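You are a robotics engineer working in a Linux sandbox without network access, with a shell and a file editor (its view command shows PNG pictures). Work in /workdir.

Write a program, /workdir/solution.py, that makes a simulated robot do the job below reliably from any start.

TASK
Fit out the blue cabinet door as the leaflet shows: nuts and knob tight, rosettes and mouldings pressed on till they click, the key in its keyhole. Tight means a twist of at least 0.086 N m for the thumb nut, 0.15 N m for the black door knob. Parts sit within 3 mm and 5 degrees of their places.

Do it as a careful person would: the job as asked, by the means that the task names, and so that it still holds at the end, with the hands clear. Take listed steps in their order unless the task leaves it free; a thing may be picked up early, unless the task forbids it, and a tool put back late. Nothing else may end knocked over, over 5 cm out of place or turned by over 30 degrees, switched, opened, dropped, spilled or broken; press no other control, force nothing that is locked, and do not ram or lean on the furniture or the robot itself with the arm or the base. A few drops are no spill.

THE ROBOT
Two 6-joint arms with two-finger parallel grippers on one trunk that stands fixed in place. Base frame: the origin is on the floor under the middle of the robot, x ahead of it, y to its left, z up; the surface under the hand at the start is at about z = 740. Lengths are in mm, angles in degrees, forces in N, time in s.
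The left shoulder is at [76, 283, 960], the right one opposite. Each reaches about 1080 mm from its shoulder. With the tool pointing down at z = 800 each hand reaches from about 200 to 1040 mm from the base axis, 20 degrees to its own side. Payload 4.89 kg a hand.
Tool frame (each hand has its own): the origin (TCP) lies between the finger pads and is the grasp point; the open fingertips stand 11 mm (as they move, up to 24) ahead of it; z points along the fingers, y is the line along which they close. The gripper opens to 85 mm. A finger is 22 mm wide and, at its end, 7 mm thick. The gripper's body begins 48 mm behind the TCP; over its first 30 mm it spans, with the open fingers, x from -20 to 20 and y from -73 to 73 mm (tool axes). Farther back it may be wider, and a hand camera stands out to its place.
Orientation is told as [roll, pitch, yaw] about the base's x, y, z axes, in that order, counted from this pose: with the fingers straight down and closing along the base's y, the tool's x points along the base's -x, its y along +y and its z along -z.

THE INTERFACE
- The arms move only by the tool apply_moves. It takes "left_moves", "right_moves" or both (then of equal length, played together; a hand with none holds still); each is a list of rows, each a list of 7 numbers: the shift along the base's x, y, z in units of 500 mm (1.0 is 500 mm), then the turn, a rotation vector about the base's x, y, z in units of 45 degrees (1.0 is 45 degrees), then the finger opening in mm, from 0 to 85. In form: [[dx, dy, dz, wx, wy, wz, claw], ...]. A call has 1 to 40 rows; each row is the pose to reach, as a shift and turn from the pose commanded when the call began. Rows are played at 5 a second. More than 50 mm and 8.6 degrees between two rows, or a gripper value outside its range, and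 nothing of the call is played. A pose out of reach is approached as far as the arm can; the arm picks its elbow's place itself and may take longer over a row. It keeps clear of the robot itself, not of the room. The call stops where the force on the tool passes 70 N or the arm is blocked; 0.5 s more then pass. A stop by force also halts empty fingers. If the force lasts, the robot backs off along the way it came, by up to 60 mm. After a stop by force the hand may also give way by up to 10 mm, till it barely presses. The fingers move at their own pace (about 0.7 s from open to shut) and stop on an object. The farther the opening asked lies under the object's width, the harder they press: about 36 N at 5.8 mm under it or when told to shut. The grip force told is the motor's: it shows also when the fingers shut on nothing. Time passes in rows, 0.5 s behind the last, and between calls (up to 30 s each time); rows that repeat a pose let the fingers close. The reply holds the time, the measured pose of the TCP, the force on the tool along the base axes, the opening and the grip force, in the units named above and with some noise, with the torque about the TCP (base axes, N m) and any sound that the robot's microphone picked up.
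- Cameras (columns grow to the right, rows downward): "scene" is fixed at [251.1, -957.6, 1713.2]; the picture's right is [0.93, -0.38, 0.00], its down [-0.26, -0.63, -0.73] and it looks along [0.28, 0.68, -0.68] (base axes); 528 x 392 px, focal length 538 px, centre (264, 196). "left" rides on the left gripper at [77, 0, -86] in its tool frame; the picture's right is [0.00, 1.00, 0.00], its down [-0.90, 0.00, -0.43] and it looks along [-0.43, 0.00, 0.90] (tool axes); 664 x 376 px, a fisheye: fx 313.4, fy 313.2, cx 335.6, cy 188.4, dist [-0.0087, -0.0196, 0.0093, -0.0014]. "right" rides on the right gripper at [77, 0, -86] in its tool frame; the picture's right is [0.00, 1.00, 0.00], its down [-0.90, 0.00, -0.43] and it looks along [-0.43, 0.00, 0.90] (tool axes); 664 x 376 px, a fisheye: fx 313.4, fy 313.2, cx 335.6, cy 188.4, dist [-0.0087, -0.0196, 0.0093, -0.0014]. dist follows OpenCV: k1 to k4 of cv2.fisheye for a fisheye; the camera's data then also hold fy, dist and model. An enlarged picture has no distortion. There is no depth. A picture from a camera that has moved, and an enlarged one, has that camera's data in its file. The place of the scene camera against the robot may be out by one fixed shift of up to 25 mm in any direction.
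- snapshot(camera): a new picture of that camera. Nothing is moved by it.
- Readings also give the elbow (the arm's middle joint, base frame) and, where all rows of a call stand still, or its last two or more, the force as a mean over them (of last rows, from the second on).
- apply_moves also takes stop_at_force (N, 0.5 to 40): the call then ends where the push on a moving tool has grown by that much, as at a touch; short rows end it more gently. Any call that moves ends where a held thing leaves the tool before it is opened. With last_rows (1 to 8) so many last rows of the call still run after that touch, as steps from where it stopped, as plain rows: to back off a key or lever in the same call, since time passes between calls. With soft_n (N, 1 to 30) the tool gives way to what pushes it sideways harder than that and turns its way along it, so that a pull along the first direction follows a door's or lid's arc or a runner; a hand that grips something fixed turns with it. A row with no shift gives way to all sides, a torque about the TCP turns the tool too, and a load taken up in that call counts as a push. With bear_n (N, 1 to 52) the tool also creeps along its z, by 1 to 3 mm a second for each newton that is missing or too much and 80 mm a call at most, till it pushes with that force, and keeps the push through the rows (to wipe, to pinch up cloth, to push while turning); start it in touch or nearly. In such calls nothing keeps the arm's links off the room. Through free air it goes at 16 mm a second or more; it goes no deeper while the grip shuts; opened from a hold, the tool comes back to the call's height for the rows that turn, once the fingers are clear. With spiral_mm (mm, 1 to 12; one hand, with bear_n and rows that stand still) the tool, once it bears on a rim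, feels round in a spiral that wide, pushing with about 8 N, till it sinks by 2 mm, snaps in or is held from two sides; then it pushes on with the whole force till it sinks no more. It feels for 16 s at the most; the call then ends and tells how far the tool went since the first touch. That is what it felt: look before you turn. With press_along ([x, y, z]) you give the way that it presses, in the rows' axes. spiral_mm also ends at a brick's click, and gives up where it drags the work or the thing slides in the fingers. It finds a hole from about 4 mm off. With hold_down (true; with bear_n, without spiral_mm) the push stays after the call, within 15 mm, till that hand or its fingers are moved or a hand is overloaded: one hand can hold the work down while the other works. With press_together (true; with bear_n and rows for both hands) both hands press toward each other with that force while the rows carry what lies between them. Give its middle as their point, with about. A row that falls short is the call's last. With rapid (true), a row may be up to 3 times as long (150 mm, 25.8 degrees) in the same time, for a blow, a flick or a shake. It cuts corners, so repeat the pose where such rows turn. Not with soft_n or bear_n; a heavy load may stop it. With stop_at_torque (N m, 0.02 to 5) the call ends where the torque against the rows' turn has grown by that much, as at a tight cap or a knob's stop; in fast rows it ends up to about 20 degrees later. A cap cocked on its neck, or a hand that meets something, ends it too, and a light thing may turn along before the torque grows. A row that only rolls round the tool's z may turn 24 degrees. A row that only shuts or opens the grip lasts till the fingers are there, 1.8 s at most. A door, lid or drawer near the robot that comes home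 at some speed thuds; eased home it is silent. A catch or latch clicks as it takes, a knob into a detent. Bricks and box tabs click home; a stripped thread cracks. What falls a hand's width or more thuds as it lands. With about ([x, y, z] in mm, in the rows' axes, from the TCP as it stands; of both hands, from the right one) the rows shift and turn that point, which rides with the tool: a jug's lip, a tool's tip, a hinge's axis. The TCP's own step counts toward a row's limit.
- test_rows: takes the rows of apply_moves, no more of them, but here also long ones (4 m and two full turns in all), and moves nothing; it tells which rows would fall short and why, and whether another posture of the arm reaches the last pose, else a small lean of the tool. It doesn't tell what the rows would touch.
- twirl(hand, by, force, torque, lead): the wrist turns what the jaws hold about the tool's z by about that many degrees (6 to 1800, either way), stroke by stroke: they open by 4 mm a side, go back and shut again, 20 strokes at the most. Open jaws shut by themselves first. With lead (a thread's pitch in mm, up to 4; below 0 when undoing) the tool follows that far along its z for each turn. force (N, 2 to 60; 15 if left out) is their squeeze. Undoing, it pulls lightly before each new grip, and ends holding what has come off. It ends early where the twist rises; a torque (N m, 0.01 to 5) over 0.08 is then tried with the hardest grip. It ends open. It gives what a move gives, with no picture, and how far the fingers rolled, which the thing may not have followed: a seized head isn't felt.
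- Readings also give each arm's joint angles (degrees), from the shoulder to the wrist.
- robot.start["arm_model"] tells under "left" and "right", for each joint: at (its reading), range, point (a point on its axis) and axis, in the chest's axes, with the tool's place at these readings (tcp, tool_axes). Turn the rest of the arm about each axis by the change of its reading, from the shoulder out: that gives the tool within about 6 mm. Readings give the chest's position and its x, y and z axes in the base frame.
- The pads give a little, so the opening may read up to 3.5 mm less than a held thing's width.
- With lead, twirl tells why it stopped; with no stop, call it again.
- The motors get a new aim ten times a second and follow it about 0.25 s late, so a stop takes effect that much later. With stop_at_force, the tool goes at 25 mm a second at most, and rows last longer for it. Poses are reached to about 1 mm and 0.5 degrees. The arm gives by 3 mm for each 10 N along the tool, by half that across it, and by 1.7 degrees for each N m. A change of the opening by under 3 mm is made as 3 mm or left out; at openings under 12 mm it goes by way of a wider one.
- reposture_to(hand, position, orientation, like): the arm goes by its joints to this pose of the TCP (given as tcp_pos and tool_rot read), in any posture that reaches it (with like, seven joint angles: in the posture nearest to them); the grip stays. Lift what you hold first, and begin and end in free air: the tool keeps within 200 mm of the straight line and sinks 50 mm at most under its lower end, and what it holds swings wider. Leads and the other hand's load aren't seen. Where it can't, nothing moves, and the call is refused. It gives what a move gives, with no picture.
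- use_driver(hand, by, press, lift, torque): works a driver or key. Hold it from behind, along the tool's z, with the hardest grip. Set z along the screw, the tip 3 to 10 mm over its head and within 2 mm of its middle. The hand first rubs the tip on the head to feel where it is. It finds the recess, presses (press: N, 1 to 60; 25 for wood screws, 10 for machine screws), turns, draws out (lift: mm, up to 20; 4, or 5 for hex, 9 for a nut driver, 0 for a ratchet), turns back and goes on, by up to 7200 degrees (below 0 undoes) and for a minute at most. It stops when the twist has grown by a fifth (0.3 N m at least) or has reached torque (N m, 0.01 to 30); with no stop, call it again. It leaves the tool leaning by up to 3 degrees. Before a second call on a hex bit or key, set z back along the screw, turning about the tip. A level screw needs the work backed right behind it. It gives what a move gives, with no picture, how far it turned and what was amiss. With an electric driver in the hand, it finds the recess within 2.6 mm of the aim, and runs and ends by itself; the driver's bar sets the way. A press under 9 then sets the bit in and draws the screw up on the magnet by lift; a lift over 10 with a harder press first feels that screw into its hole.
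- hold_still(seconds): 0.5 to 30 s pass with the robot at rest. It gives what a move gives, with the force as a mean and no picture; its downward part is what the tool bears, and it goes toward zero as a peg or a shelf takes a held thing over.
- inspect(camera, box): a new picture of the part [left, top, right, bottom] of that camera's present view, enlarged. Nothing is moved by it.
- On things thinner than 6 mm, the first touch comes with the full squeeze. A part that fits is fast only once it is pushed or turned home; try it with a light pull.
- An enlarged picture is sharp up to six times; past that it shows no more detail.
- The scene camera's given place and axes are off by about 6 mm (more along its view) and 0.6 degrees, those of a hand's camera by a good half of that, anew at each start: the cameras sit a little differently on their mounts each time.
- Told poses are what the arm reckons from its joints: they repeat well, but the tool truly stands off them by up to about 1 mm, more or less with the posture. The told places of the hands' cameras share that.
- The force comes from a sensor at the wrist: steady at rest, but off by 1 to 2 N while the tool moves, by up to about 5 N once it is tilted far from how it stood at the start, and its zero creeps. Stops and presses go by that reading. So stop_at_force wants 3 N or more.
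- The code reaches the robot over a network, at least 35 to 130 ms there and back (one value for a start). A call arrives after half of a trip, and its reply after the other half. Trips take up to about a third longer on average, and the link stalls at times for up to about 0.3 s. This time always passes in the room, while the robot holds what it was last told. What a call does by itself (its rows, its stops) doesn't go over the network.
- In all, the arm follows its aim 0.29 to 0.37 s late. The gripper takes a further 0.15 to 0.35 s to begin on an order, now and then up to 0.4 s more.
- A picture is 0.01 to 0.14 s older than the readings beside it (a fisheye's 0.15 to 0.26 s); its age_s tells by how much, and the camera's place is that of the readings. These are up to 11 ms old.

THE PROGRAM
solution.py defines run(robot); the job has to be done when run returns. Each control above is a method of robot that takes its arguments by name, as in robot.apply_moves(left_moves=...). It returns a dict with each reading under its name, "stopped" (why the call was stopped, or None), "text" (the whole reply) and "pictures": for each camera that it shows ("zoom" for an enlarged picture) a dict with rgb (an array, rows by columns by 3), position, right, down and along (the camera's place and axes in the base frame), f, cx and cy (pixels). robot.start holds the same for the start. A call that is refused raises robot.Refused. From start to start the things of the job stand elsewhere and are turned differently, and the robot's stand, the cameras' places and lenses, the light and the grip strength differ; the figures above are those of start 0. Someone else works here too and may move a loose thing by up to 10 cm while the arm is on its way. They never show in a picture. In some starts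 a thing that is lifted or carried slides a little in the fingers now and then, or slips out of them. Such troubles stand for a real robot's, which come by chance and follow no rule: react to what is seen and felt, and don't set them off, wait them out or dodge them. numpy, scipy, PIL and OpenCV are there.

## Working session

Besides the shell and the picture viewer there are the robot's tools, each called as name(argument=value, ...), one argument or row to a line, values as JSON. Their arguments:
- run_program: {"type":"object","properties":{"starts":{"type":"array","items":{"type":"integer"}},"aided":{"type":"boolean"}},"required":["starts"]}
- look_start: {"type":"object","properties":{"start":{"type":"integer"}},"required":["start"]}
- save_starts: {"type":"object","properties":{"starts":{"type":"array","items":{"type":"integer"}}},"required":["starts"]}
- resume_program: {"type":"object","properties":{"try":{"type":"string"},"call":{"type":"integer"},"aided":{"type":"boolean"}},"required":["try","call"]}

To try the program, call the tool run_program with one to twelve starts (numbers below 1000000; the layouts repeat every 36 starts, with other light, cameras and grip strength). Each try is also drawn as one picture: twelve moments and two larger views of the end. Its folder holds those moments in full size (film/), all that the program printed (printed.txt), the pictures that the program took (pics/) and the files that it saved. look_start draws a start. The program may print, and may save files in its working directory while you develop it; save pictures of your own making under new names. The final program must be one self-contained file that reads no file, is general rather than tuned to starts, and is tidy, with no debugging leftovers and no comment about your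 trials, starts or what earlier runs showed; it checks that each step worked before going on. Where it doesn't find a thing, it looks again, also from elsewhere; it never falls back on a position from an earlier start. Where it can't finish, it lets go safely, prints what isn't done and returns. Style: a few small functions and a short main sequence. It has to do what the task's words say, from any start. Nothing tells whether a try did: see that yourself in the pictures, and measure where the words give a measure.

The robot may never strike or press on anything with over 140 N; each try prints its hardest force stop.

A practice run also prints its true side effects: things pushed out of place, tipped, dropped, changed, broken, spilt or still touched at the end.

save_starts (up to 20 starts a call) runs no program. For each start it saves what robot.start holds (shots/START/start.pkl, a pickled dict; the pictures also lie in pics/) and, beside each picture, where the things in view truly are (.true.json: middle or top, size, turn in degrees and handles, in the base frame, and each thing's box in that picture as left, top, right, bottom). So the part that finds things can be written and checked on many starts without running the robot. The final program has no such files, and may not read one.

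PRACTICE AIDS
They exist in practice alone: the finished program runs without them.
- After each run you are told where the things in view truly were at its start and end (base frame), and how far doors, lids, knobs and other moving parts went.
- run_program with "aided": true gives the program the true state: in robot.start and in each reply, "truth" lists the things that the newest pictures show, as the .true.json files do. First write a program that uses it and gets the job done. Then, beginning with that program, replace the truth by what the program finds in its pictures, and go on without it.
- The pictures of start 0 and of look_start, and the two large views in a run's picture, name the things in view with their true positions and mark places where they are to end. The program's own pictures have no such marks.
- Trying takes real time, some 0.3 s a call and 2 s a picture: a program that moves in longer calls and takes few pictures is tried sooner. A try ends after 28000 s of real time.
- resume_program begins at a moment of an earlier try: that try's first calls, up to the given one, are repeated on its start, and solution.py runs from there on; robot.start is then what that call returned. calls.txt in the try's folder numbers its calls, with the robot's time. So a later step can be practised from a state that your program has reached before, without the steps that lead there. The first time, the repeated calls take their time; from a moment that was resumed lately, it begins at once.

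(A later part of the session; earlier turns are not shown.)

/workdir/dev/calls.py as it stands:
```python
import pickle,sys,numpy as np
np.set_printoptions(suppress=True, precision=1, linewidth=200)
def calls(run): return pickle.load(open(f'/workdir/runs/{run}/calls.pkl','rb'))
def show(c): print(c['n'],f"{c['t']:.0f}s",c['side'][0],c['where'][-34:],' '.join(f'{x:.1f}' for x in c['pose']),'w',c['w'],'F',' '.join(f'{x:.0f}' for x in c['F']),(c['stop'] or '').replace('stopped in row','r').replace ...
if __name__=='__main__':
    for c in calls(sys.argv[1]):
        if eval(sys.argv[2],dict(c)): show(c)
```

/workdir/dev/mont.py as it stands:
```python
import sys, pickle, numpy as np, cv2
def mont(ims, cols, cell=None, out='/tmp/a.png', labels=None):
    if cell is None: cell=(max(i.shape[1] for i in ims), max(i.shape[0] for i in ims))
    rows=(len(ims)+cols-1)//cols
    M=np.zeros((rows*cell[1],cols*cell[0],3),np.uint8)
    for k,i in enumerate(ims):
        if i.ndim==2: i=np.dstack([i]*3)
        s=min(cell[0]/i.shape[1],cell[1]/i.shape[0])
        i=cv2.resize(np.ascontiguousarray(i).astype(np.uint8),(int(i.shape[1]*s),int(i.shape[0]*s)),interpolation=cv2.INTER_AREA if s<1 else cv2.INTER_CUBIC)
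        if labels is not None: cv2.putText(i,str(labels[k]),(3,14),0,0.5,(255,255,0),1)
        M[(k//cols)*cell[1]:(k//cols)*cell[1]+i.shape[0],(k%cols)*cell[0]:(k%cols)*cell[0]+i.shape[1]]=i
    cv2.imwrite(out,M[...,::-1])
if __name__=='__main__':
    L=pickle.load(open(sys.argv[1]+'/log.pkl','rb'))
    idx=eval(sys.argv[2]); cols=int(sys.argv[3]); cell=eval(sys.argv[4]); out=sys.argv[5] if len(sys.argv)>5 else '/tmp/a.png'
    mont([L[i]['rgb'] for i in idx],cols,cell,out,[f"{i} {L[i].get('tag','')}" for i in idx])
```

run_program(
  starts=[20,21,22,23,24,25,26,27,28,29,30,31],
)

```text
start 20: the program ran to its end; ended at 2145 s after 731 calls; force stops 0; side effects: none; picture: runs/033_start20/film.png
truly, at the start (base frame, mm): brass hinge middle [608.0, -71.0, 746.0], turned -152.0 degrees; brass hinge middle [437.0, 258.0, 746.0], turned 132.0 degrees; knob backplate middle [718.0, 334.0, 744.0], turned 177.0 degrees; stencilled panel middle [516.0, -360.0, 749.0], turned 124.0 degrees; cabinet key middle [713.0, 243.0, 777.0], turned -89.0 degrees; thumb nut middle [823.0, 290.0, 750.0], turned 58.0 degrees; thumb nut middle [772.0, 207.0, 750.0], turned -163.0 degrees; thumb nut middle [763.0, 53.0, 750.0], turned -17.0 degrees; thumb nut middle [565.0, 161.0, 750.0], turned -160.0 degrees; black door knob middle [420.0, 37.0, 756.0], turned 111.0 degrees; carved rosette middle [761.0, 153.0, 748.0], turned -102.0 degrees; carved rosette middle [783.0, 420.0, 748.0], turned -43.0 degrees; carved rosette middle [573.0, 349.0, 748.0], turned 44.0 degrees; carved rosette middle [543.0, 237.0, 748.0], turned 134.0 degrees; long moulding middle [651.0, -341.0, 746.0], turned -85.0 degrees; long moulding middle [730.0, -305.0, 746.0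], turned 75.0 degrees
truly, at the end (base frame, mm): brass hinge middle [724.0, 45.0, 778.0], turned -90.0 degrees; brass hinge middle [724.0, -125.0, 778.0], turned -90.0 degrees; knob backplate middle [524.0, -41.0, 776.0], turned 177.0 degrees; stencilled panel middle [620.0, -40.0, 776.0], turned 90.0 degrees; cabinet key middle [524.0, -99.0, 785.0], turned -90.0 degrees; thumb nut middle [717.0, -147.0, 785.0], turned 36.0 degrees; thumb nut middle [717.0, 23.0, 785.0], turned 177.0 degrees; thumb nut middle [717.0, -103.0, 785.0], turned 25.0 degrees; thumb nut middle [717.0, 67.0, 785.0], turned 49.0 degrees; black door knob middle [524.0, -40.0, 797.0], turned 88.0 degrees; carved rosette middle [684.0, -142.0, 780.0], turned -105.0 degrees; carved rosette middle [556.0, -142.0, 780.0], turned -30.0 degrees; carved rosette middle [556.0, 62.0, 780.0], turned -2.0 degrees; carved rosette middle [684.0, 62.0, 780.0], turned 134.0 degrees; long moulding middle [556.0, -40.0, 779.0], turned 90.0 degrees; long moulding middle [684.0, -40.0, 779.0], turned -90.0 degrees
the hinge has moved in the fingers
the right arm was stopped in row 4 (right hand): the held thing left the tool; the commanded pose is now the measured one
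the right arm was stopped in row 4 (right hand): the held thing left the tool; the commanded pose is now the measured one

start 21: the program ran to its end; ended at 1939 s after 632 calls; force stops 0; side effects: none; picture: runs/033_start21/film.png
truly, at the start (base frame, mm): brass hinge middle [592.0, 415.0, 746.0], turned 138.0 degrees; brass hinge middle [591.0, 180.0, 746.0], turned 46.0 degrees; knob backplate middle [723.0, 221.0, 744.0], turned -49.0 degrees; stencilled panel middle [476.0, -277.0, 749.0], turned -90.0 degrees; cabinet key middle [873.0, 233.0, 777.0], turned -79.0 degrees; thumb nut middle [731.0, 318.0, 750.0], turned 120.0 degrees; thumb nut middle [628.0, -9.0, 750.0], turned 143.0 degrees; thumb nut middle [503.0, 333.0, 750.0], turned 133.0 degrees; thumb nut middle [719.0, 153.0, 750.0], turned -106.0 degrees; black door knob middle [661.0, -101.0, 756.0], turned -18.0 degrees; carved rosette middle [779.0, 178.0, 748.0], turned 74.0 degrees; carved rosette middle [617.0, 308.0, 748.0], turned -99.0 degrees; carved rosette middle [899.0, 353.0, 748.0], turned 111.0 degrees; carved rosette middle [810.0, 477.0, 748.0], turned -14.0 degrees; long moulding middle [947.0, -371.0, 746.0], turned 91.0 degrees; long moulding middle [700.0, -405.0, 746.0], turned 77.0 degrees
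truly, at the end (base frame, mm): brass hinge middle [773.0, -125.0, 778.0], turned -90.0 degrees; brass hinge middle [774.0, 45.0, 778.0], turned -90.0 degrees; knob backplate middle [574.0, -40.0, 776.0], turned -48.0 degrees; stencilled panel middle [670.0, -40.0, 776.0], turned -90.0 degrees; cabinet key middle [574.0, -99.0, 785.0], turned -90.0 degrees; thumb nut middle [767.0, -103.0, 785.0], turned 103.0 degrees; thumb nut middle [767.0, -147.0, 785.0], turned 124.0 degrees; thumb nut middle [767.0, 23.0, 785.0], turned 114.0 degrees; thumb nut middle [767.0, 67.0, 785.0], turned -125.0 degrees; black door knob middle [574.0, -40.0, 797.0], turned -115.0 degrees; carved rosette middle [734.0, 62.0, 780.0], turned 75.0 degrees; carved rosette middle [606.0, 62.0, 780.0], turned -147.0 degrees; carved rosette middle [734.0, -142.0, 780.0], turned 111.0 degrees; carved rosette middle [606.0, -142.0, 780.0], turned -27.0 degrees; long moulding middle [606.0, -40.0, 779.0], turned -90.0 degrees; long moulding middle [734.0, -40.0, 779.0], turned -90.0 degrees
the hinge is not in the fingers as it should be

start 22: the program ran to its end; ended at 2515 s after 869 calls; force stops 0; side effects: none; picture: runs/033_start22/film.png
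truly, at the start (base frame, mm): brass hinge middle [670.0, 392.0, 746.0], turned 178.0 degrees; brass hinge middle [938.0, 391.0, 746.0], turned 139.0 degrees; knob backplate middle [603.0, 205.0, 744.0], turned 13.0 degrees; stencilled panel middle [625.0, -385.0, 749.0], turned 75.0 degrees; cabinet key middle [817.0, 338.0, 777.0], turned -59.0 degrees; thumb nut middle [781.0, -27.0, 750.0], turned 179.0 degrees; thumb nut middle [996.0, 257.0, 750.0], turned -67.0 degrees; thumb nut middle [1068.0, 329.0, 750.0], turned 123.0 degrees; thumb nut middle [671.0, 448.0, 750.0], turned -128.0 degrees; black door knob middle [803.0, 19.0, 756.0], turned 74.0 degrees; carved rosette middle [800.0, -77.0, 748.0], turned 9.0 degrees; carved rosette middle [917.0, 186.0, 748.0], turned -71.0 degrees; carved rosette middle [794.0, 214.0, 748.0], turned -32.0 degrees; carved rosette middle [904.0, -23.0, 748.0], turned 99.0 degrees; long moulding middle [814.0, -330.0, 746.0], turned -89.0 degrees; long moulding middle [860.0, -360.0, 746.0], turned -90.0 degrees
truly, at the end (base frame, mm): brass hinge middle [874.0, 45.0, 778.0], turned -90.0 degrees; brass hinge middle [874.0, -126.0, 778.0], turned -90.0 degrees; knob backplate middle [674.0, -40.0, 776.0], turned 14.0 degrees; stencilled panel middle [770.0, -40.0, 776.0], turned 90.0 degrees; cabinet key middle [674.0, -99.0, 785.0], turned -90.0 degrees; thumb nut middle [867.0, 67.0, 785.0], turned 146.0 degrees; thumb nut middle [867.0, -103.0, 785.0], turned -89.0 degrees; thumb nut middle [867.0, -147.0, 785.0], turned 101.0 degrees; thumb nut middle [867.0, 23.0, 785.0], turned 154.0 degrees; black door knob middle [674.0, -40.0, 797.0], turned -161.0 degrees; carved rosette middle [706.0, 62.0, 780.0],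 turned -13.0 degrees; carved rosette middle [706.0, -142.0, 780.0], turned -26.0 degrees; carved rosette middle [834.0, 62.0, 780.0], turned -29.0 degrees; carved rosette middle [834.0, -142.0, 780.0], turned 101.0 degrees; long moulding middle [834.0, -40.0, 779.0], turned -90.0 degrees; long moulding middle [706.0, -40.0, 779.0], turned -90.0 degrees
the rosette is not in the fingers as it should be

start 23: the program ran to its end; ended at 1861 s after 605 calls; force stops 0; side effects: none; picture: runs/033_start23/film.png
truly, at the start (base frame, mm): brass hinge middle [634.0, 106.0, 746.0], turned -5.0 degrees; brass hinge middle [589.0, 310.0, 746.0], turned -41.0 degrees; knob backplate middle [787.0, 497.0, 744.0], turned -5.0 degrees; stencilled panel middle [476.0, -175.0, 749.0], turned -10.0 degrees; cabinet key middle [687.0, 386.0, 777.0], turned -66.0 degrees; thumb nut middle [675.0, 450.0, 750.0], turned -172.0 degrees; thumb nut middle [449.0, 160.0, 750.0], turned 37.0 degrees; thumb nut middle [375.0, 456.0, 750.0], turned 96.0 degrees; thumb nut middle [528.0, 441.0, 750.0], turned 84.0 degrees; black door knob middle [874.0, 476.0, 756.0], turned 82.0 degrees; carved rosette middle [674.0, 234.0, 748.0], turned 140.0 degrees; carved rosette middle [465.0, 340.0, 748.0], turned -68.0 degrees; carved rosette middle [774.0, -18.0, 748.0], turned 22.0 degrees; carved rosette middle [770.0, 96.0, 748.0], turned -53.0 degrees; long moulding middle [655.0, -250.0, 746.0], turned -101.0 degrees; long moulding middle [735.0, -287.0, 746.0], turned -86.0 degrees
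truly, at the end (base frame, mm): brass hinge middle [724.0, -24.0, 778.0], turned -90.0 degrees; brass hinge middle [724.0, 146.0, 778.0], turned -90.0 degrees; knob backplate middle [524.0, 60.0, 776.0], turned -5.0 degrees; stencilled panel middle [620.0, 60.0, 776.0], turned -90.0 degrees; cabinet key middle [524.0, 1.0, 785.0], turned -90.0 degrees; thumb nut middle [717.0, -3.0, 785.0], turned -162.0 degrees; thumb nut middle [717.0, 123.0, 785.0], turned 16.0 degrees; thumb nut middle [717.0, -47.0, 785.0], turned 81.0 degrees; thumb nut middle [717.0, 167.0, 785.0], turned -97.0 degrees; black door knob middle [524.0, 60.0, 797.0], turned 56.0 degrees; carved rosette middle [684.0, -42.0, 780.0], turned 83.0 degrees; carved rosette middle [684.0, 162.0, 780.0], turned -68.0 degrees; carved rosette middle [556.0, 162.0, 780.0], turned -23.0 degrees; carved rosette middle [556.0, -42.0, 780.0], turned 14.0 degrees; long moulding middle [684.0, 60.0, 779.0], turned 90.0 degrees; long moulding middle [556.0, 60.0, 779.0], turned -90.0 degrees

start 24: the program ran to its end; ended at 2561 s after 910 calls; force stops 0; side effects: none; picture: runs/033_start24/film.png
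truly, at the start (base frame, mm): brass hinge middle [737.0, 399.0, 746.0], turned 105.0 degrees; brass hinge middle [511.0, 248.0, 746.0], turned -116.0 degrees; knob backplate middle [745.0, 228.0, 744.0], turned 25.0 degrees; stencilled panel middle [590.0, -263.0, 749.0], turned -72.0 degrees; cabinet key middle [816.0, 357.0, 777.0], turned -92.0 degrees; thumb nut middle [905.0, 315.0, 750.0], turned -154.0 degrees; thumb nut middle [950.0, 443.0, 750.0], turned -16.0 degrees; thumb nut middle [647.0, 492.0, 750.0], turned -151.0 degrees; thumb nut middle [641.0, 254.0, 750.0], turned -24.0 degrees; black door knob middle [794.0, 530.0, 756.0], turned -24.0 degrees; carved rosette middle [905.0, 193.0, 748.0], turned 171.0 degrees; carved rosette middle [897.0, 245.0, 748.0], turned 166.0 degrees; carved rosette middle [814.0, 201.0, 748.0], turned 137.0 degrees; carved rosette middle [533.0, 396.0, 748.0], turned 3.0 degrees; long moulding middle [772.0, -295.0, 746.0], turned -111.0 degrees; long moulding middle [850.0, -305.0, 746.0], turned 85.0 degrees
truly, at the end (base frame, mm): brass hinge middle [874.0, -75.0, 778.0], turned -91.0 degrees; brass hinge middle [874.0, 95.0, 778.0], turned -90.0 degrees; knob backplate middle [674.0, 10.0, 776.0], turned 55.0 degrees; stencilled panel middle [770.0, 10.0, 776.0], turned -90.0 degrees; cabinet key middle [674.0, -49.0, 785.0], turned -90.0 degrees; thumb nut middle [867.0, 73.0, 785.0], turned -175.0 degrees; thumb nut middle [867.0, -97.0, 785.0], turned -31.0 degrees; thumb nut middle [867.0, -53.0, 785.0], turned 155.0 degrees; thumb nut middle [867.0, 117.0, 785.0], turned -43.0 degrees; black door knob middle [674.0, 10.0, 797.0], turned -103.0 degrees; carved rosette middle [706.0, -92.0, 780.0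], turned -149.0 degrees; carved rosette middle [706.0, 112.0, 780.0], turned 120.0 degrees; carved rosette middle [834.0, -92.0, 780.0], turned 105.0 degrees; carved rosette middle [834.0, 112.0, 780.0], turned 6.0 degrees; long moulding middle [834.0, 10.0, 779.0], turned -90.0 degrees; long moulding middle [706.0, 10.0, 779.0], turned 90.0 degrees
the left arm was stopped in row 4 (left hand): the held thing left the tool; the commanded pose is now the measured one
the left arm was stopped in row 23 (left hand): the held thing left the tool; the commanded pose is now the measured one
the right arm was stopped in row 4 (right hand): the held thing left the tool; the commanded pose is now the measured one

start 25: the program ran to its end; ended at 1857 s after 589 calls; force stops 0; side effects: none; picture: runs/033_start25/film.png
truly, at the start (base frame, mm): brass hinge middle [557.0, 186.0, 746.0], turned -167.0 degrees; brass hinge middle [502.0, 393.0, 746.0], turned -63.0 degrees; knob backplate middle [575.0, 304.0, 744.0], turned 14.0 degrees; stencilled panel middle [525.0, -313.0, 749.0], turned 66.0 degrees; cabinet key middle [649.0, 265.0, 777.0], turned -55.0 degrees; thumb nut middle [655.0, -67.0, 750.0], turned 71.0 degrees; thumb nut middle [683.0, 490.0, 750.0], turned -100.0 degrees; thumb nut middle [617.0, 29.0, 750.0], turned -44.0 degrees; thumb nut middle [429.0, 210.0, 750.0], turned 162.0 degrees; black door knob middle [422.0, 40.0, 756.0], turned -168.0 degrees; carved rosette middle [371.0, 267.0, 748.0], turned 96.0 degrees; carved rosette middle [646.0, 391.0, 748.0], turned -173.0 degrees; carved rosette middle [791.0, 206.0, 748.0], turned 138.0 degrees; carved rosette middle [659.0, 193.0, 748.0], turned -92.0 degrees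; long moulding middle [671.0, -362.0, 746.0], turned -96.0 degrees; long moulding middle [729.0, -331.0, 746.0], turned -92.0 degrees
truly, at the end (base frame, mm): brass hinge middle [723.0, 45.0, 778.0], turned -90.0 degrees; brass hinge middle [723.0, -125.0, 778.0], turned -90.0 degrees; knob backplate middle [525.0, -40.0, 776.0], turned 14.0 degrees; stencilled panel middle [620.0, -40.0, 776.0], turned 90.0 degrees; cabinet key middle [524.0, -99.0, 785.0], turned -90.0 degrees; thumb nut middle [717.0, 23.0, 785.0], turned 49.0 degrees; thumb nut middle [717.0, -147.0, 785.0], turned -88.0 degrees; thumb nut middle [717.0, -103.0, 785.0], turned -154.0 degrees; thumb nut middle [717.0, 67.0, 785.0], turned 143.0 degrees; black door knob middle [524.0, -40.0, 797.0], turned 161.0 degrees; carved rosette middle [556.0, -142.0, 780.0], turned 147.0 degrees; carved rosette middle [684.0, -142.0, 780.0], turned -168.0 degrees; carved rosette middle [684.0, 62.0, 780.0], turned 142.0 degrees; carved rosette middle [556.0, 62.0, 780.0], turned -106.0 degrees; long moulding middle [684.0, -40.0, 779.0], turned -90.0 degrees; long moulding middle [556.0, -40.0, 779.0], turned -90.0 degrees
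the thumb nut is not in the fingers as it should be

start 26: the program ran to its end; ended at 1705 s after 536 calls; force stops 0; side effects: none; picture: runs/033_start26/film.png
truly, at the start (base frame, mm): brass hinge middle [677.0, 235.0, 746.0], turned -115.0 degrees; brass hinge middle [816.0, 264.0, 746.0], turned -40.0 degrees; knob backplate middle [513.0, 442.0, 744.0], turned 57.0 degrees; stencilled panel middle [505.0, -362.0, 749.0], turned -126.0 degrees; cabinet key middle [762.0, 367.0, 777.0], turned -97.0 degrees; thumb nut middle [598.0, -99.0, 750.0], turned -78.0 degrees; thumb nut middle [700.0, 336.0, 750.0], turned -120.0 degrees; thumb nut middle [408.0, 141.0, 750.0], turned -75.0 degrees; thumb nut middle [517.0, 334.0, 750.0], turned 86.0 degrees; black door knob middle [473.0, 84.0, 756.0], turned -28.0 degrees; carved rosette middle [648.0, 8.0, 748.0], turned 4.0 degrees; carved rosette middle [844.0, 394.0, 748.0], turned 106.0 degrees; carved rosette middle [652.0, 153.0, 748.0], turned 68.0 degrees; carved rosette middle [458.0, 25.0, 748.0], turned 146.0 degrees; long moulding middle [656.0, -326.0, 746.0], turned -100.0 degrees; long moulding middle [743.0, -404.0, 746.0], turned -81.0 degrees
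truly, at the end (base frame, mm): brass hinge middle [723.0, -125.0, 778.0], turned -90.0 degrees; brass hinge middle [724.0, 46.0, 778.0], turned -90.0 degrees; knob backplate middle [523.0, -40.0, 776.0], turned 27.0 degrees; stencilled panel middle [620.0, -40.0, 776.0], turned -90.0 degrees; cabinet key middle [524.0, -99.0, 785.0], turned -90.0 degrees; thumb nut middle [717.0, -147.0, 785.0], turned -99.0 degrees; thumb nut middle [717.0, -103.0, 785.0], turned -144.0 degrees; thumb nut middle [717.0, 67.0, 785.0], turned -91.0 degrees; thumb nut middle [717.0, 23.0, 785.0], turned 63.0 degrees; black door knob middle [524.0, -40.0, 797.0], turned -52.0 degrees; carved rosette middle [684.0, -142.0, 780.0], turned 2.0 degrees; carved rosette middle [556.0, -142.0, 780.0], turned 151.0 degrees; carved rosette middle [556.0, 62.0, 780.0], turned -11.0 degrees; carved rosette middle [684.0, 62.0, 780.0], turned 149.0 degrees; long moulding middle [684.0, -40.0, 779.0], turned -90.0 degrees; long moulding middle [556.0, -40.0, 779.0], turned 90.0 degrees

start 27: the program ran to its end; ended at 1905 s after 616 calls; force stops 0; side effects: none; picture: runs/033_start27/film.png
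truly, at the start (base frame, mm): brass hinge middle [628.0, 444.0, 746.0], turned 1.0 degrees; brass hinge middle [954.0, 365.0, 746.0], turned -176.0 degrees; knob backplate middle [680.0, 20.0, 744.0], turned 109.0 degrees; stencilled panel middle [523.0, -336.0, 749.0], turned 19.0 degrees; cabinet key middle [714.0, 367.0, 777.0], turned -74.0 degrees; thumb nut middle [758.0, 295.0, 750.0], turned -21.0 degrees; thumb nut middle [711.0, -47.0, 750.0], turned 152.0 degrees; thumb nut middle [485.0, 320.0, 750.0], turned 11.0 degrees; thumb nut middle [964.0, 267.0, 750.0], turned -53.0 degrees; black door knob middle [523.0, -2.0, 756.0], turned 71.0 degrees; carved rosette middle [820.0, 296.0, 748.0], turned 101.0 degrees; carved rosette middle [608.0, 147.0, 748.0], turned 132.0 degrees; carved rosette middle [527.0, 134.0, 748.0], turned 40.0 degrees; carved rosette middle [540.0, 244.0, 748.0], turned 30.0 degrees; long moulding middle [686.0, -395.0, 746.0], turned -88.0 degrees; long moulding middle [729.0, -384.0, 746.0], turned -87.0 degrees
truly, at the end (base frame, mm): brass hinge middle [774.0, -126.0, 778.0], turned -90.0 degrees; brass hinge middle [774.0, 44.0, 778.0], turned -90.0 degrees; knob backplate middle [574.0, -40.0, 776.0], turned -175.0 degrees; stencilled panel middle [670.0, -40.0, 776.0], turned 90.0 degrees; cabinet key middle [574.0, -99.0, 785.0], turned -90.0 degrees; thumb nut middle [767.0, 23.0, 785.0], turned -42.0 degrees; thumb nut middle [767.0, -147.0, 785.0], turned 126.0 degrees; thumb nut middle [767.0, 67.0, 785.0], turned -14.0 degrees; thumb nut middle [767.0, -103.0, 785.0], turned -44.0 degrees; black door knob middle [574.0, -40.0, 797.0], turned -83.0 degrees; carved rosette middle [606.0, 62.0, 780.0], turned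 59.0 degrees; carved rosette middle [606.0, -142.0, 780.0], turned -121.0 degrees; carved rosette middle [734.0, 62.0, 780.0], turned 35.0 degrees; carved rosette middle [734.0, -142.0, 780.0], turned 29.0 degrees; long moulding middle [606.0, -40.0, 779.0], turned 90.0 degrees; long moulding middle [734.0, -40.0, 779.0], turned 90.0 degrees

start 28: the program ran to its end; ended at 2123 s after 699 calls; force stops 0; side effects: none; picture: runs/033_start28/film.png
truly, at the start (base frame, mm): brass hinge middle [839.0, 546.0, 746.0], turned -172.0 degrees; brass hinge middle [514.0, 19.0, 746.0], turned 121.0 degrees; knob backplate middle [893.0, 267.0, 744.0], turned 58.0 degrees; stencilled panel middle [493.0, -187.0, 749.0], turned 32.0 degrees; cabinet key middle [740.0, 293.0, 777.0], turned -68.0 degrees; thumb nut middle [572.0, 102.0, 750.0], turned -163.0 degrees; thumb nut middle [700.0, -52.0, 750.0], turned -54.0 degrees; thumb nut middle [470.0, 261.0, 750.0], turned -160.0 degrees; thumb nut middle [919.0, 356.0, 750.0], turned -27.0 degrees; black door knob middle [673.0, 525.0, 756.0], turned -68.0 degrees; carved rosette middle [711.0, 398.0, 748.0], turned 58.0 degrees; carved rosette middle [709.0, 40.0, 748.0], turned -22.0 degrees; carved rosette middle [953.0, 294.0, 748.0], turned 30.0 degrees; carved rosette middle [529.0, 153.0, 748.0], turned -38.0 degrees; long moulding middle [646.0, -297.0, 746.0], turned -82.0 degrees; long moulding middle [1010.0, -326.0, 746.0], turned -124.0 degrees
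truly, at the end (base frame, mm): brass hinge middle [824.0, -76.0, 778.0], turned -90.0 degrees; brass hinge middle [824.0, 95.0, 778.0], turned -90.0 degrees; knob backplate middle [624.0, 10.0, 776.0], turned 43.0 degrees; stencilled panel middle [720.0, 10.0, 776.0], turned 90.0 degrees; cabinet key middle [624.0, -49.0, 785.0], turned -90.0 degrees; thumb nut middle [817.0, 73.0, 785.0], turned 175.0 degrees; thumb nut middle [817.0, -97.0, 785.0], turned 14.0 degrees; thumb nut middle [817.0, 117.0, 785.0], turned -175.0 degrees; thumb nut middle [817.0, -53.0, 785.0], turned -58.0 degrees; black door knob middle [624.0, 10.0, 797.0], turned 170.0 degrees; carved rosette middle [656.0, 112.0, 780.0], turned 15.0 degrees; carved rosette middle [784.0, -92.0, 780.0], turned -19.0 degrees; carved rosette middle [656.0, -92.0, 780.0], turned 74.0 degrees; carved rosette middle [784.0, 112.0, 780.0], turned -33.0 degrees; long moulding middle [784.0, 10.0, 779.0], turned 90.0 degrees; long moulding middle [656.0, 10.0, 779.0], turned -90.0 degrees
the backplate is not in the fingers as it should be

start 29: the program ran to its end; ended at 1990 s after 679 calls; force stops 0; side effects: none; picture: runs/033_start29/film.png
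truly, at the start (base frame, mm): brass hinge middle [478.0, -77.0, 746.0], turned 118.0 degrees; brass hinge middle [843.0, 321.0, 746.0], turned -64.0 degrees; knob backplate middle [681.0, 173.0, 744.0], turned -25.0 degrees; stencilled panel middle [463.0, -329.0, 749.0], turned 25.0 degrees; cabinet key middle [731.0, 332.0, 777.0], turned -67.0 degrees; thumb nut middle [607.0, 162.0, 750.0], turned -147.0 degrees; thumb nut middle [684.0, 428.0, 750.0], turned 84.0 degrees; thumb nut middle [630.0, 201.0, 750.0], turned 97.0 degrees; thumb nut middle [847.0, 423.0, 750.0], turned -70.0 degrees; black door knob middle [966.0, 321.0, 756.0], turned -167.0 degrees; carved rosette middle [959.0, 249.0, 748.0], turned -26.0 degrees; carved rosette middle [703.0, 9.0, 748.0], turned -55.0 degrees; carved rosette middle [449.0, 199.0, 748.0], turned -72.0 degrees; carved rosette middle [810.0, 246.0, 748.0], turned -5.0 degrees; long moulding middle [734.0, -380.0, 746.0], turned -86.0 degrees; long moulding middle [643.0, -352.0, 746.0], turned -109.0 degrees
truly, at the end (base frame, mm): brass hinge middle [774.0, 45.0, 778.0], turned -91.0 degrees; brass hinge middle [774.0, -125.0, 778.0], turned -90.0 degrees; knob backplate middle [574.0, -40.0, 776.0], turned -85.0 degrees; stencilled panel middle [669.0, -39.0, 776.0], turned 90.0 degrees; cabinet key middle [574.0, -99.0, 785.0], turned -90.0 degrees; thumb nut middle [767.0, 23.0, 785.0], turned 175.0 degrees; thumb nut middle [767.0, -103.0, 785.0], turned 30.0 degrees; thumb nut middle [767.0, 67.0, 785.0], turned 78.0 degrees; thumb nut middle [767.0, -147.0, 785.0], turned -142.0 degrees; black door knob middle [574.0, -40.0, 797.0], turned 168.0 degrees; carved rosette middle [606.0, -142.0, 780.0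], turned 63.0 degrees; carved rosette middle [606.0, 62.0, 780.0], turned -103.0 degrees; carved rosette middle [734.0, -142.0, 780.0], turned -72.0 degrees; carved rosette middle [734.0, 62.0, 780.0], turned -13.0 degrees; long moulding middle [606.0, -40.0, 779.0], turned -90.0 degrees; long moulding middle [734.0, -40.0, 779.0], turned 90.0 degrees

start 30: the program ran to its end; ended at 1894 s after 608 calls; force stops 0; side effects: none; picture: runs/033_start30/film.png
truly, at the start (base frame, mm): brass hinge middle [447.0, -55.0, 746.0], turned 11.0 degrees; brass hinge middle [791.0, 460.0, 746.0], turned -164.0 degrees; knob backplate middle [505.0, 139.0, 744.0], turned 126.0 degrees; stencilled panel middle [451.0, -284.0, 749.0], turned -157.0 degrees; cabinet key middle [854.0, 256.0, 777.0], turned -94.0 degrees; thumb nut middle [606.0, 274.0, 750.0], turned 153.0 degrees; thumb nut middle [543.0, 279.0, 750.0], turned 73.0 degrees; thumb nut middle [472.0, 29.0, 750.0], turned -73.0 degrees; thumb nut middle [750.0, 228.0, 750.0], turned -47.0 degrees; black door knob middle [783.0, 139.0, 756.0], turned 2.0 degrees; carved rosette middle [698.0, -3.0, 748.0], turned 135.0 degrees; carved rosette middle [422.0, 309.0, 748.0], turned -4.0 degrees; carved rosette middle [910.0, 394.0, 748.0], turned -170.0 degrees; carved rosette middle [653.0, 468.0, 748.0], turned -122.0 degrees; long moulding middle [648.0, -372.0, 746.0], turned 97.0 degrees; long moulding middle [744.0, -376.0, 746.0], turned -81.0 degrees
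truly, at the end (base frame, mm): brass hinge middle [774.0, 46.0, 778.0], turned -90.0 degrees; brass hinge middle [774.0, -124.0, 778.0], turned -90.0 degrees; knob backplate middle [573.0, -40.0, 776.0], turned 127.0 degrees; stencilled panel middle [670.0, -40.0, 776.0], turned -90.0 degrees; cabinet key middle [574.0, -99.0, 785.0], turned -90.0 degrees; thumb nut middle [767.0, 23.0, 785.0], turned 131.0 degrees; thumb nut middle [767.0, -147.0, 785.0], turned 52.0 degrees; thumb nut middle [767.0, -103.0, 785.0], turned -94.0 degrees; thumb nut middle [767.0, 67.0, 785.0], turned -67.0 degrees; black door knob middle [574.0, -40.0, 797.0], turned -65.0 degrees; carved rosette middle [734.0, -142.0, 780.0], turned 124.0 degrees; carved rosette middle [734.0, 62.0, 780.0], turned -12.0 degrees; carved rosette middle [606.0, 62.0, 780.0], turned 149.0 degrees; carved rosette middle [606.0, -142.0, 780.0], turned 15.0 degrees; long moulding middle [606.0, -40.0, 779.0], turned 90.0 degrees; long moulding middle [734.0, -40.0, 779.0], turned -90.0 degrees

start 31: the program ran to its end; ended at 1912 s after 633 calls; force stops 0; side effects: none; picture: runs/033_start31/film.png
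truly, at the start (base frame, mm): brass hinge middle [417.0, 198.0, 746.0], turned -137.0 degrees; brass hinge middle [781.0, 165.0, 746.0], turned -158.0 degrees; knob backplate middle [512.0, -34.0, 744.0], turned -109.0 degrees; stencilled panel middle [536.0, -355.0, 749.0], turned -124.0 degrees; cabinet key middle [638.0, 243.0, 777.0], turned -65.0 degrees; thumb nut middle [639.0, 412.0, 750.0], turned 37.0 degrees; thumb nut middle [696.0, 172.0, 750.0], turned -81.0 degrees; thumb nut middle [824.0, 294.0, 750.0], turned 112.0 degrees; thumb nut middle [857.0, 358.0, 750.0], turned 21.0 degrees; black door knob middle [487.0, 61.0, 756.0], turned 78.0 degrees; carved rosette middle [510.0, 134.0, 748.0], turned 14.0 degrees; carved rosette middle [708.0, -54.0, 748.0], turned -8.0 degrees; carved rosette middle [593.0, 324.0, 748.0], turned -99.0 degrees; carved rosette middle [600.0, 167.0, 748.0], turned -39.0 degrees; long moulding middle [688.0, -316.0, 746.0], turned -83.0 degrees; long moulding middle [788.0, -371.0, 746.0], turned 89.0 degrees
truly, at the end (base frame, mm): brass hinge middle [774.0, -125.0, 778.0], turned -90.0 degrees; brass hinge middle [774.0, 45.0, 778.0], turned -90.0 degrees; knob backplate middle [574.0, -41.0, 776.0], turned -107.0 degrees; stencilled panel middle [670.0, -40.0, 776.0], turned -90.0 degrees; cabinet key middle [574.0, -99.0, 785.0], turned -89.0 degrees; thumb nut middle [767.0, -147.0, 785.0], turned -10.0 degrees; thumb nut middle [767.0, -103.0, 785.0], turned -133.0 degrees; thumb nut middle [767.0, 67.0, 785.0], turned 92.0 degrees; thumb nut middle [767.0, 23.0, 785.0], turned 1.0 degrees; black door knob middle [574.0, -40.0, 797.0], turned 53.0 degrees; carved rosette middle [734.0, -142.0, 780.0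], turned 15.0 degrees; carved rosette middle [606.0, -142.0, 780.0], turned 31.0 degrees; carved rosette middle [606.0, 62.0, 780.0], turned -148.0 degrees; carved rosette middle [734.0, 62.0, 780.0], turned -34.0 degrees; long moulding middle [734.0, -40.0, 779.0], turned -90.0 degrees; long moulding middle [606.0, -40.0, 779.0], turned -90.0 degrees
the left arm was stopped in row 3 (left hand): the held thing left the tool; the commanded pose is now the measured one
```

```bash
cd /workdir; ls runs | tail -20; ls runs/033_start20; ls runs/033_start20/film; ls runs/033_start20/pics | tail -12; cat dev/chk.py; md5sum solution.py; wc -l solution.py
```

```text
032_start43
032_start46
032_start49
032_start77
032_start81
032_start84
032_start86
032_start91
033_start20
033_start21
033_start22
033_start23
033_start24
033_start25
033_start26
033_start27
033_start28
033_start29
033_start30
033_start31
calls.txt
film
film.png
pics
printed.txt
solution.py
00_0s.png
01_38s.png
02_84s.png
03_144s.png
04_206s.png
05_290s.png
06_610s.png
07_960s.png
08_1232s.png
09_1511s.png
10_1862s.png
11_2145s.png
756_zoom.json
756_zoom.png
766_zoom.json
766_zoom.png
778_zoom.json
778_zoom.png
781_zoom.json
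781_zoom.png
784_zoom.json
784_zoom.png
787_zoom.json
787_zoom.png
import sys,glob,cv2,numpy as np
from calls import calls
from mont import mont
runs=sorted(glob.glob(f'/workdir/runs/{sys.argv[1]}_start*'),key=lambda r:int(r.split('start')[-1]))
ims=[]
for r in runs:
    n=r.split('/')[-1]
    try:
        C=calls(n)
        snaps=[c['step'] for c in C if any('snap' in e for e in c['extra'])]
        tw=[(c['step'],'T' if 'rose to the torque' in (c['stop'] or '') else (c['stop'] or '-')[:12]) for c in C if c['name']=='twirl']
        other={e[:60] for c in C for e in c['extra'] if 'sound' in e.lower() or 'heard' in e.lower()}
        print(n,'clicks',snaps,'tight',[s for s,t in tw if t=='T'],'odd',[x for x in tw if x[1] not in 'T-'],'maxF',max(np.abs(c['F']).max() for c in C if 'F' in c), other if len(sys.argv)>2 else '')
    except FileNotFoundError: pass
    im=cv2.imread(sorted(glob.glob(r+'/film/*.png'))[-1])[...,::-1]
    b=(im[...,2].astype(int)-im[...,0]>45); b[300:]=0; b[:110]=0; b[:,450:]=0; b[:,:150]=0
    y,x=np.median(np.argwhere(b),0).astype(int)
    ims.append(cv2.resize(im[y-60:y+60,x-75:x+75],None,fx=2.6,fy=2.6,interpolation=cv2.INTER_CUBIC))
mont(ims,4,(390,312),labels=[r.split('start')[-1] for r in runs])
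f167258f06295485185958d09a785536  solution.py
1816 solution.py
```

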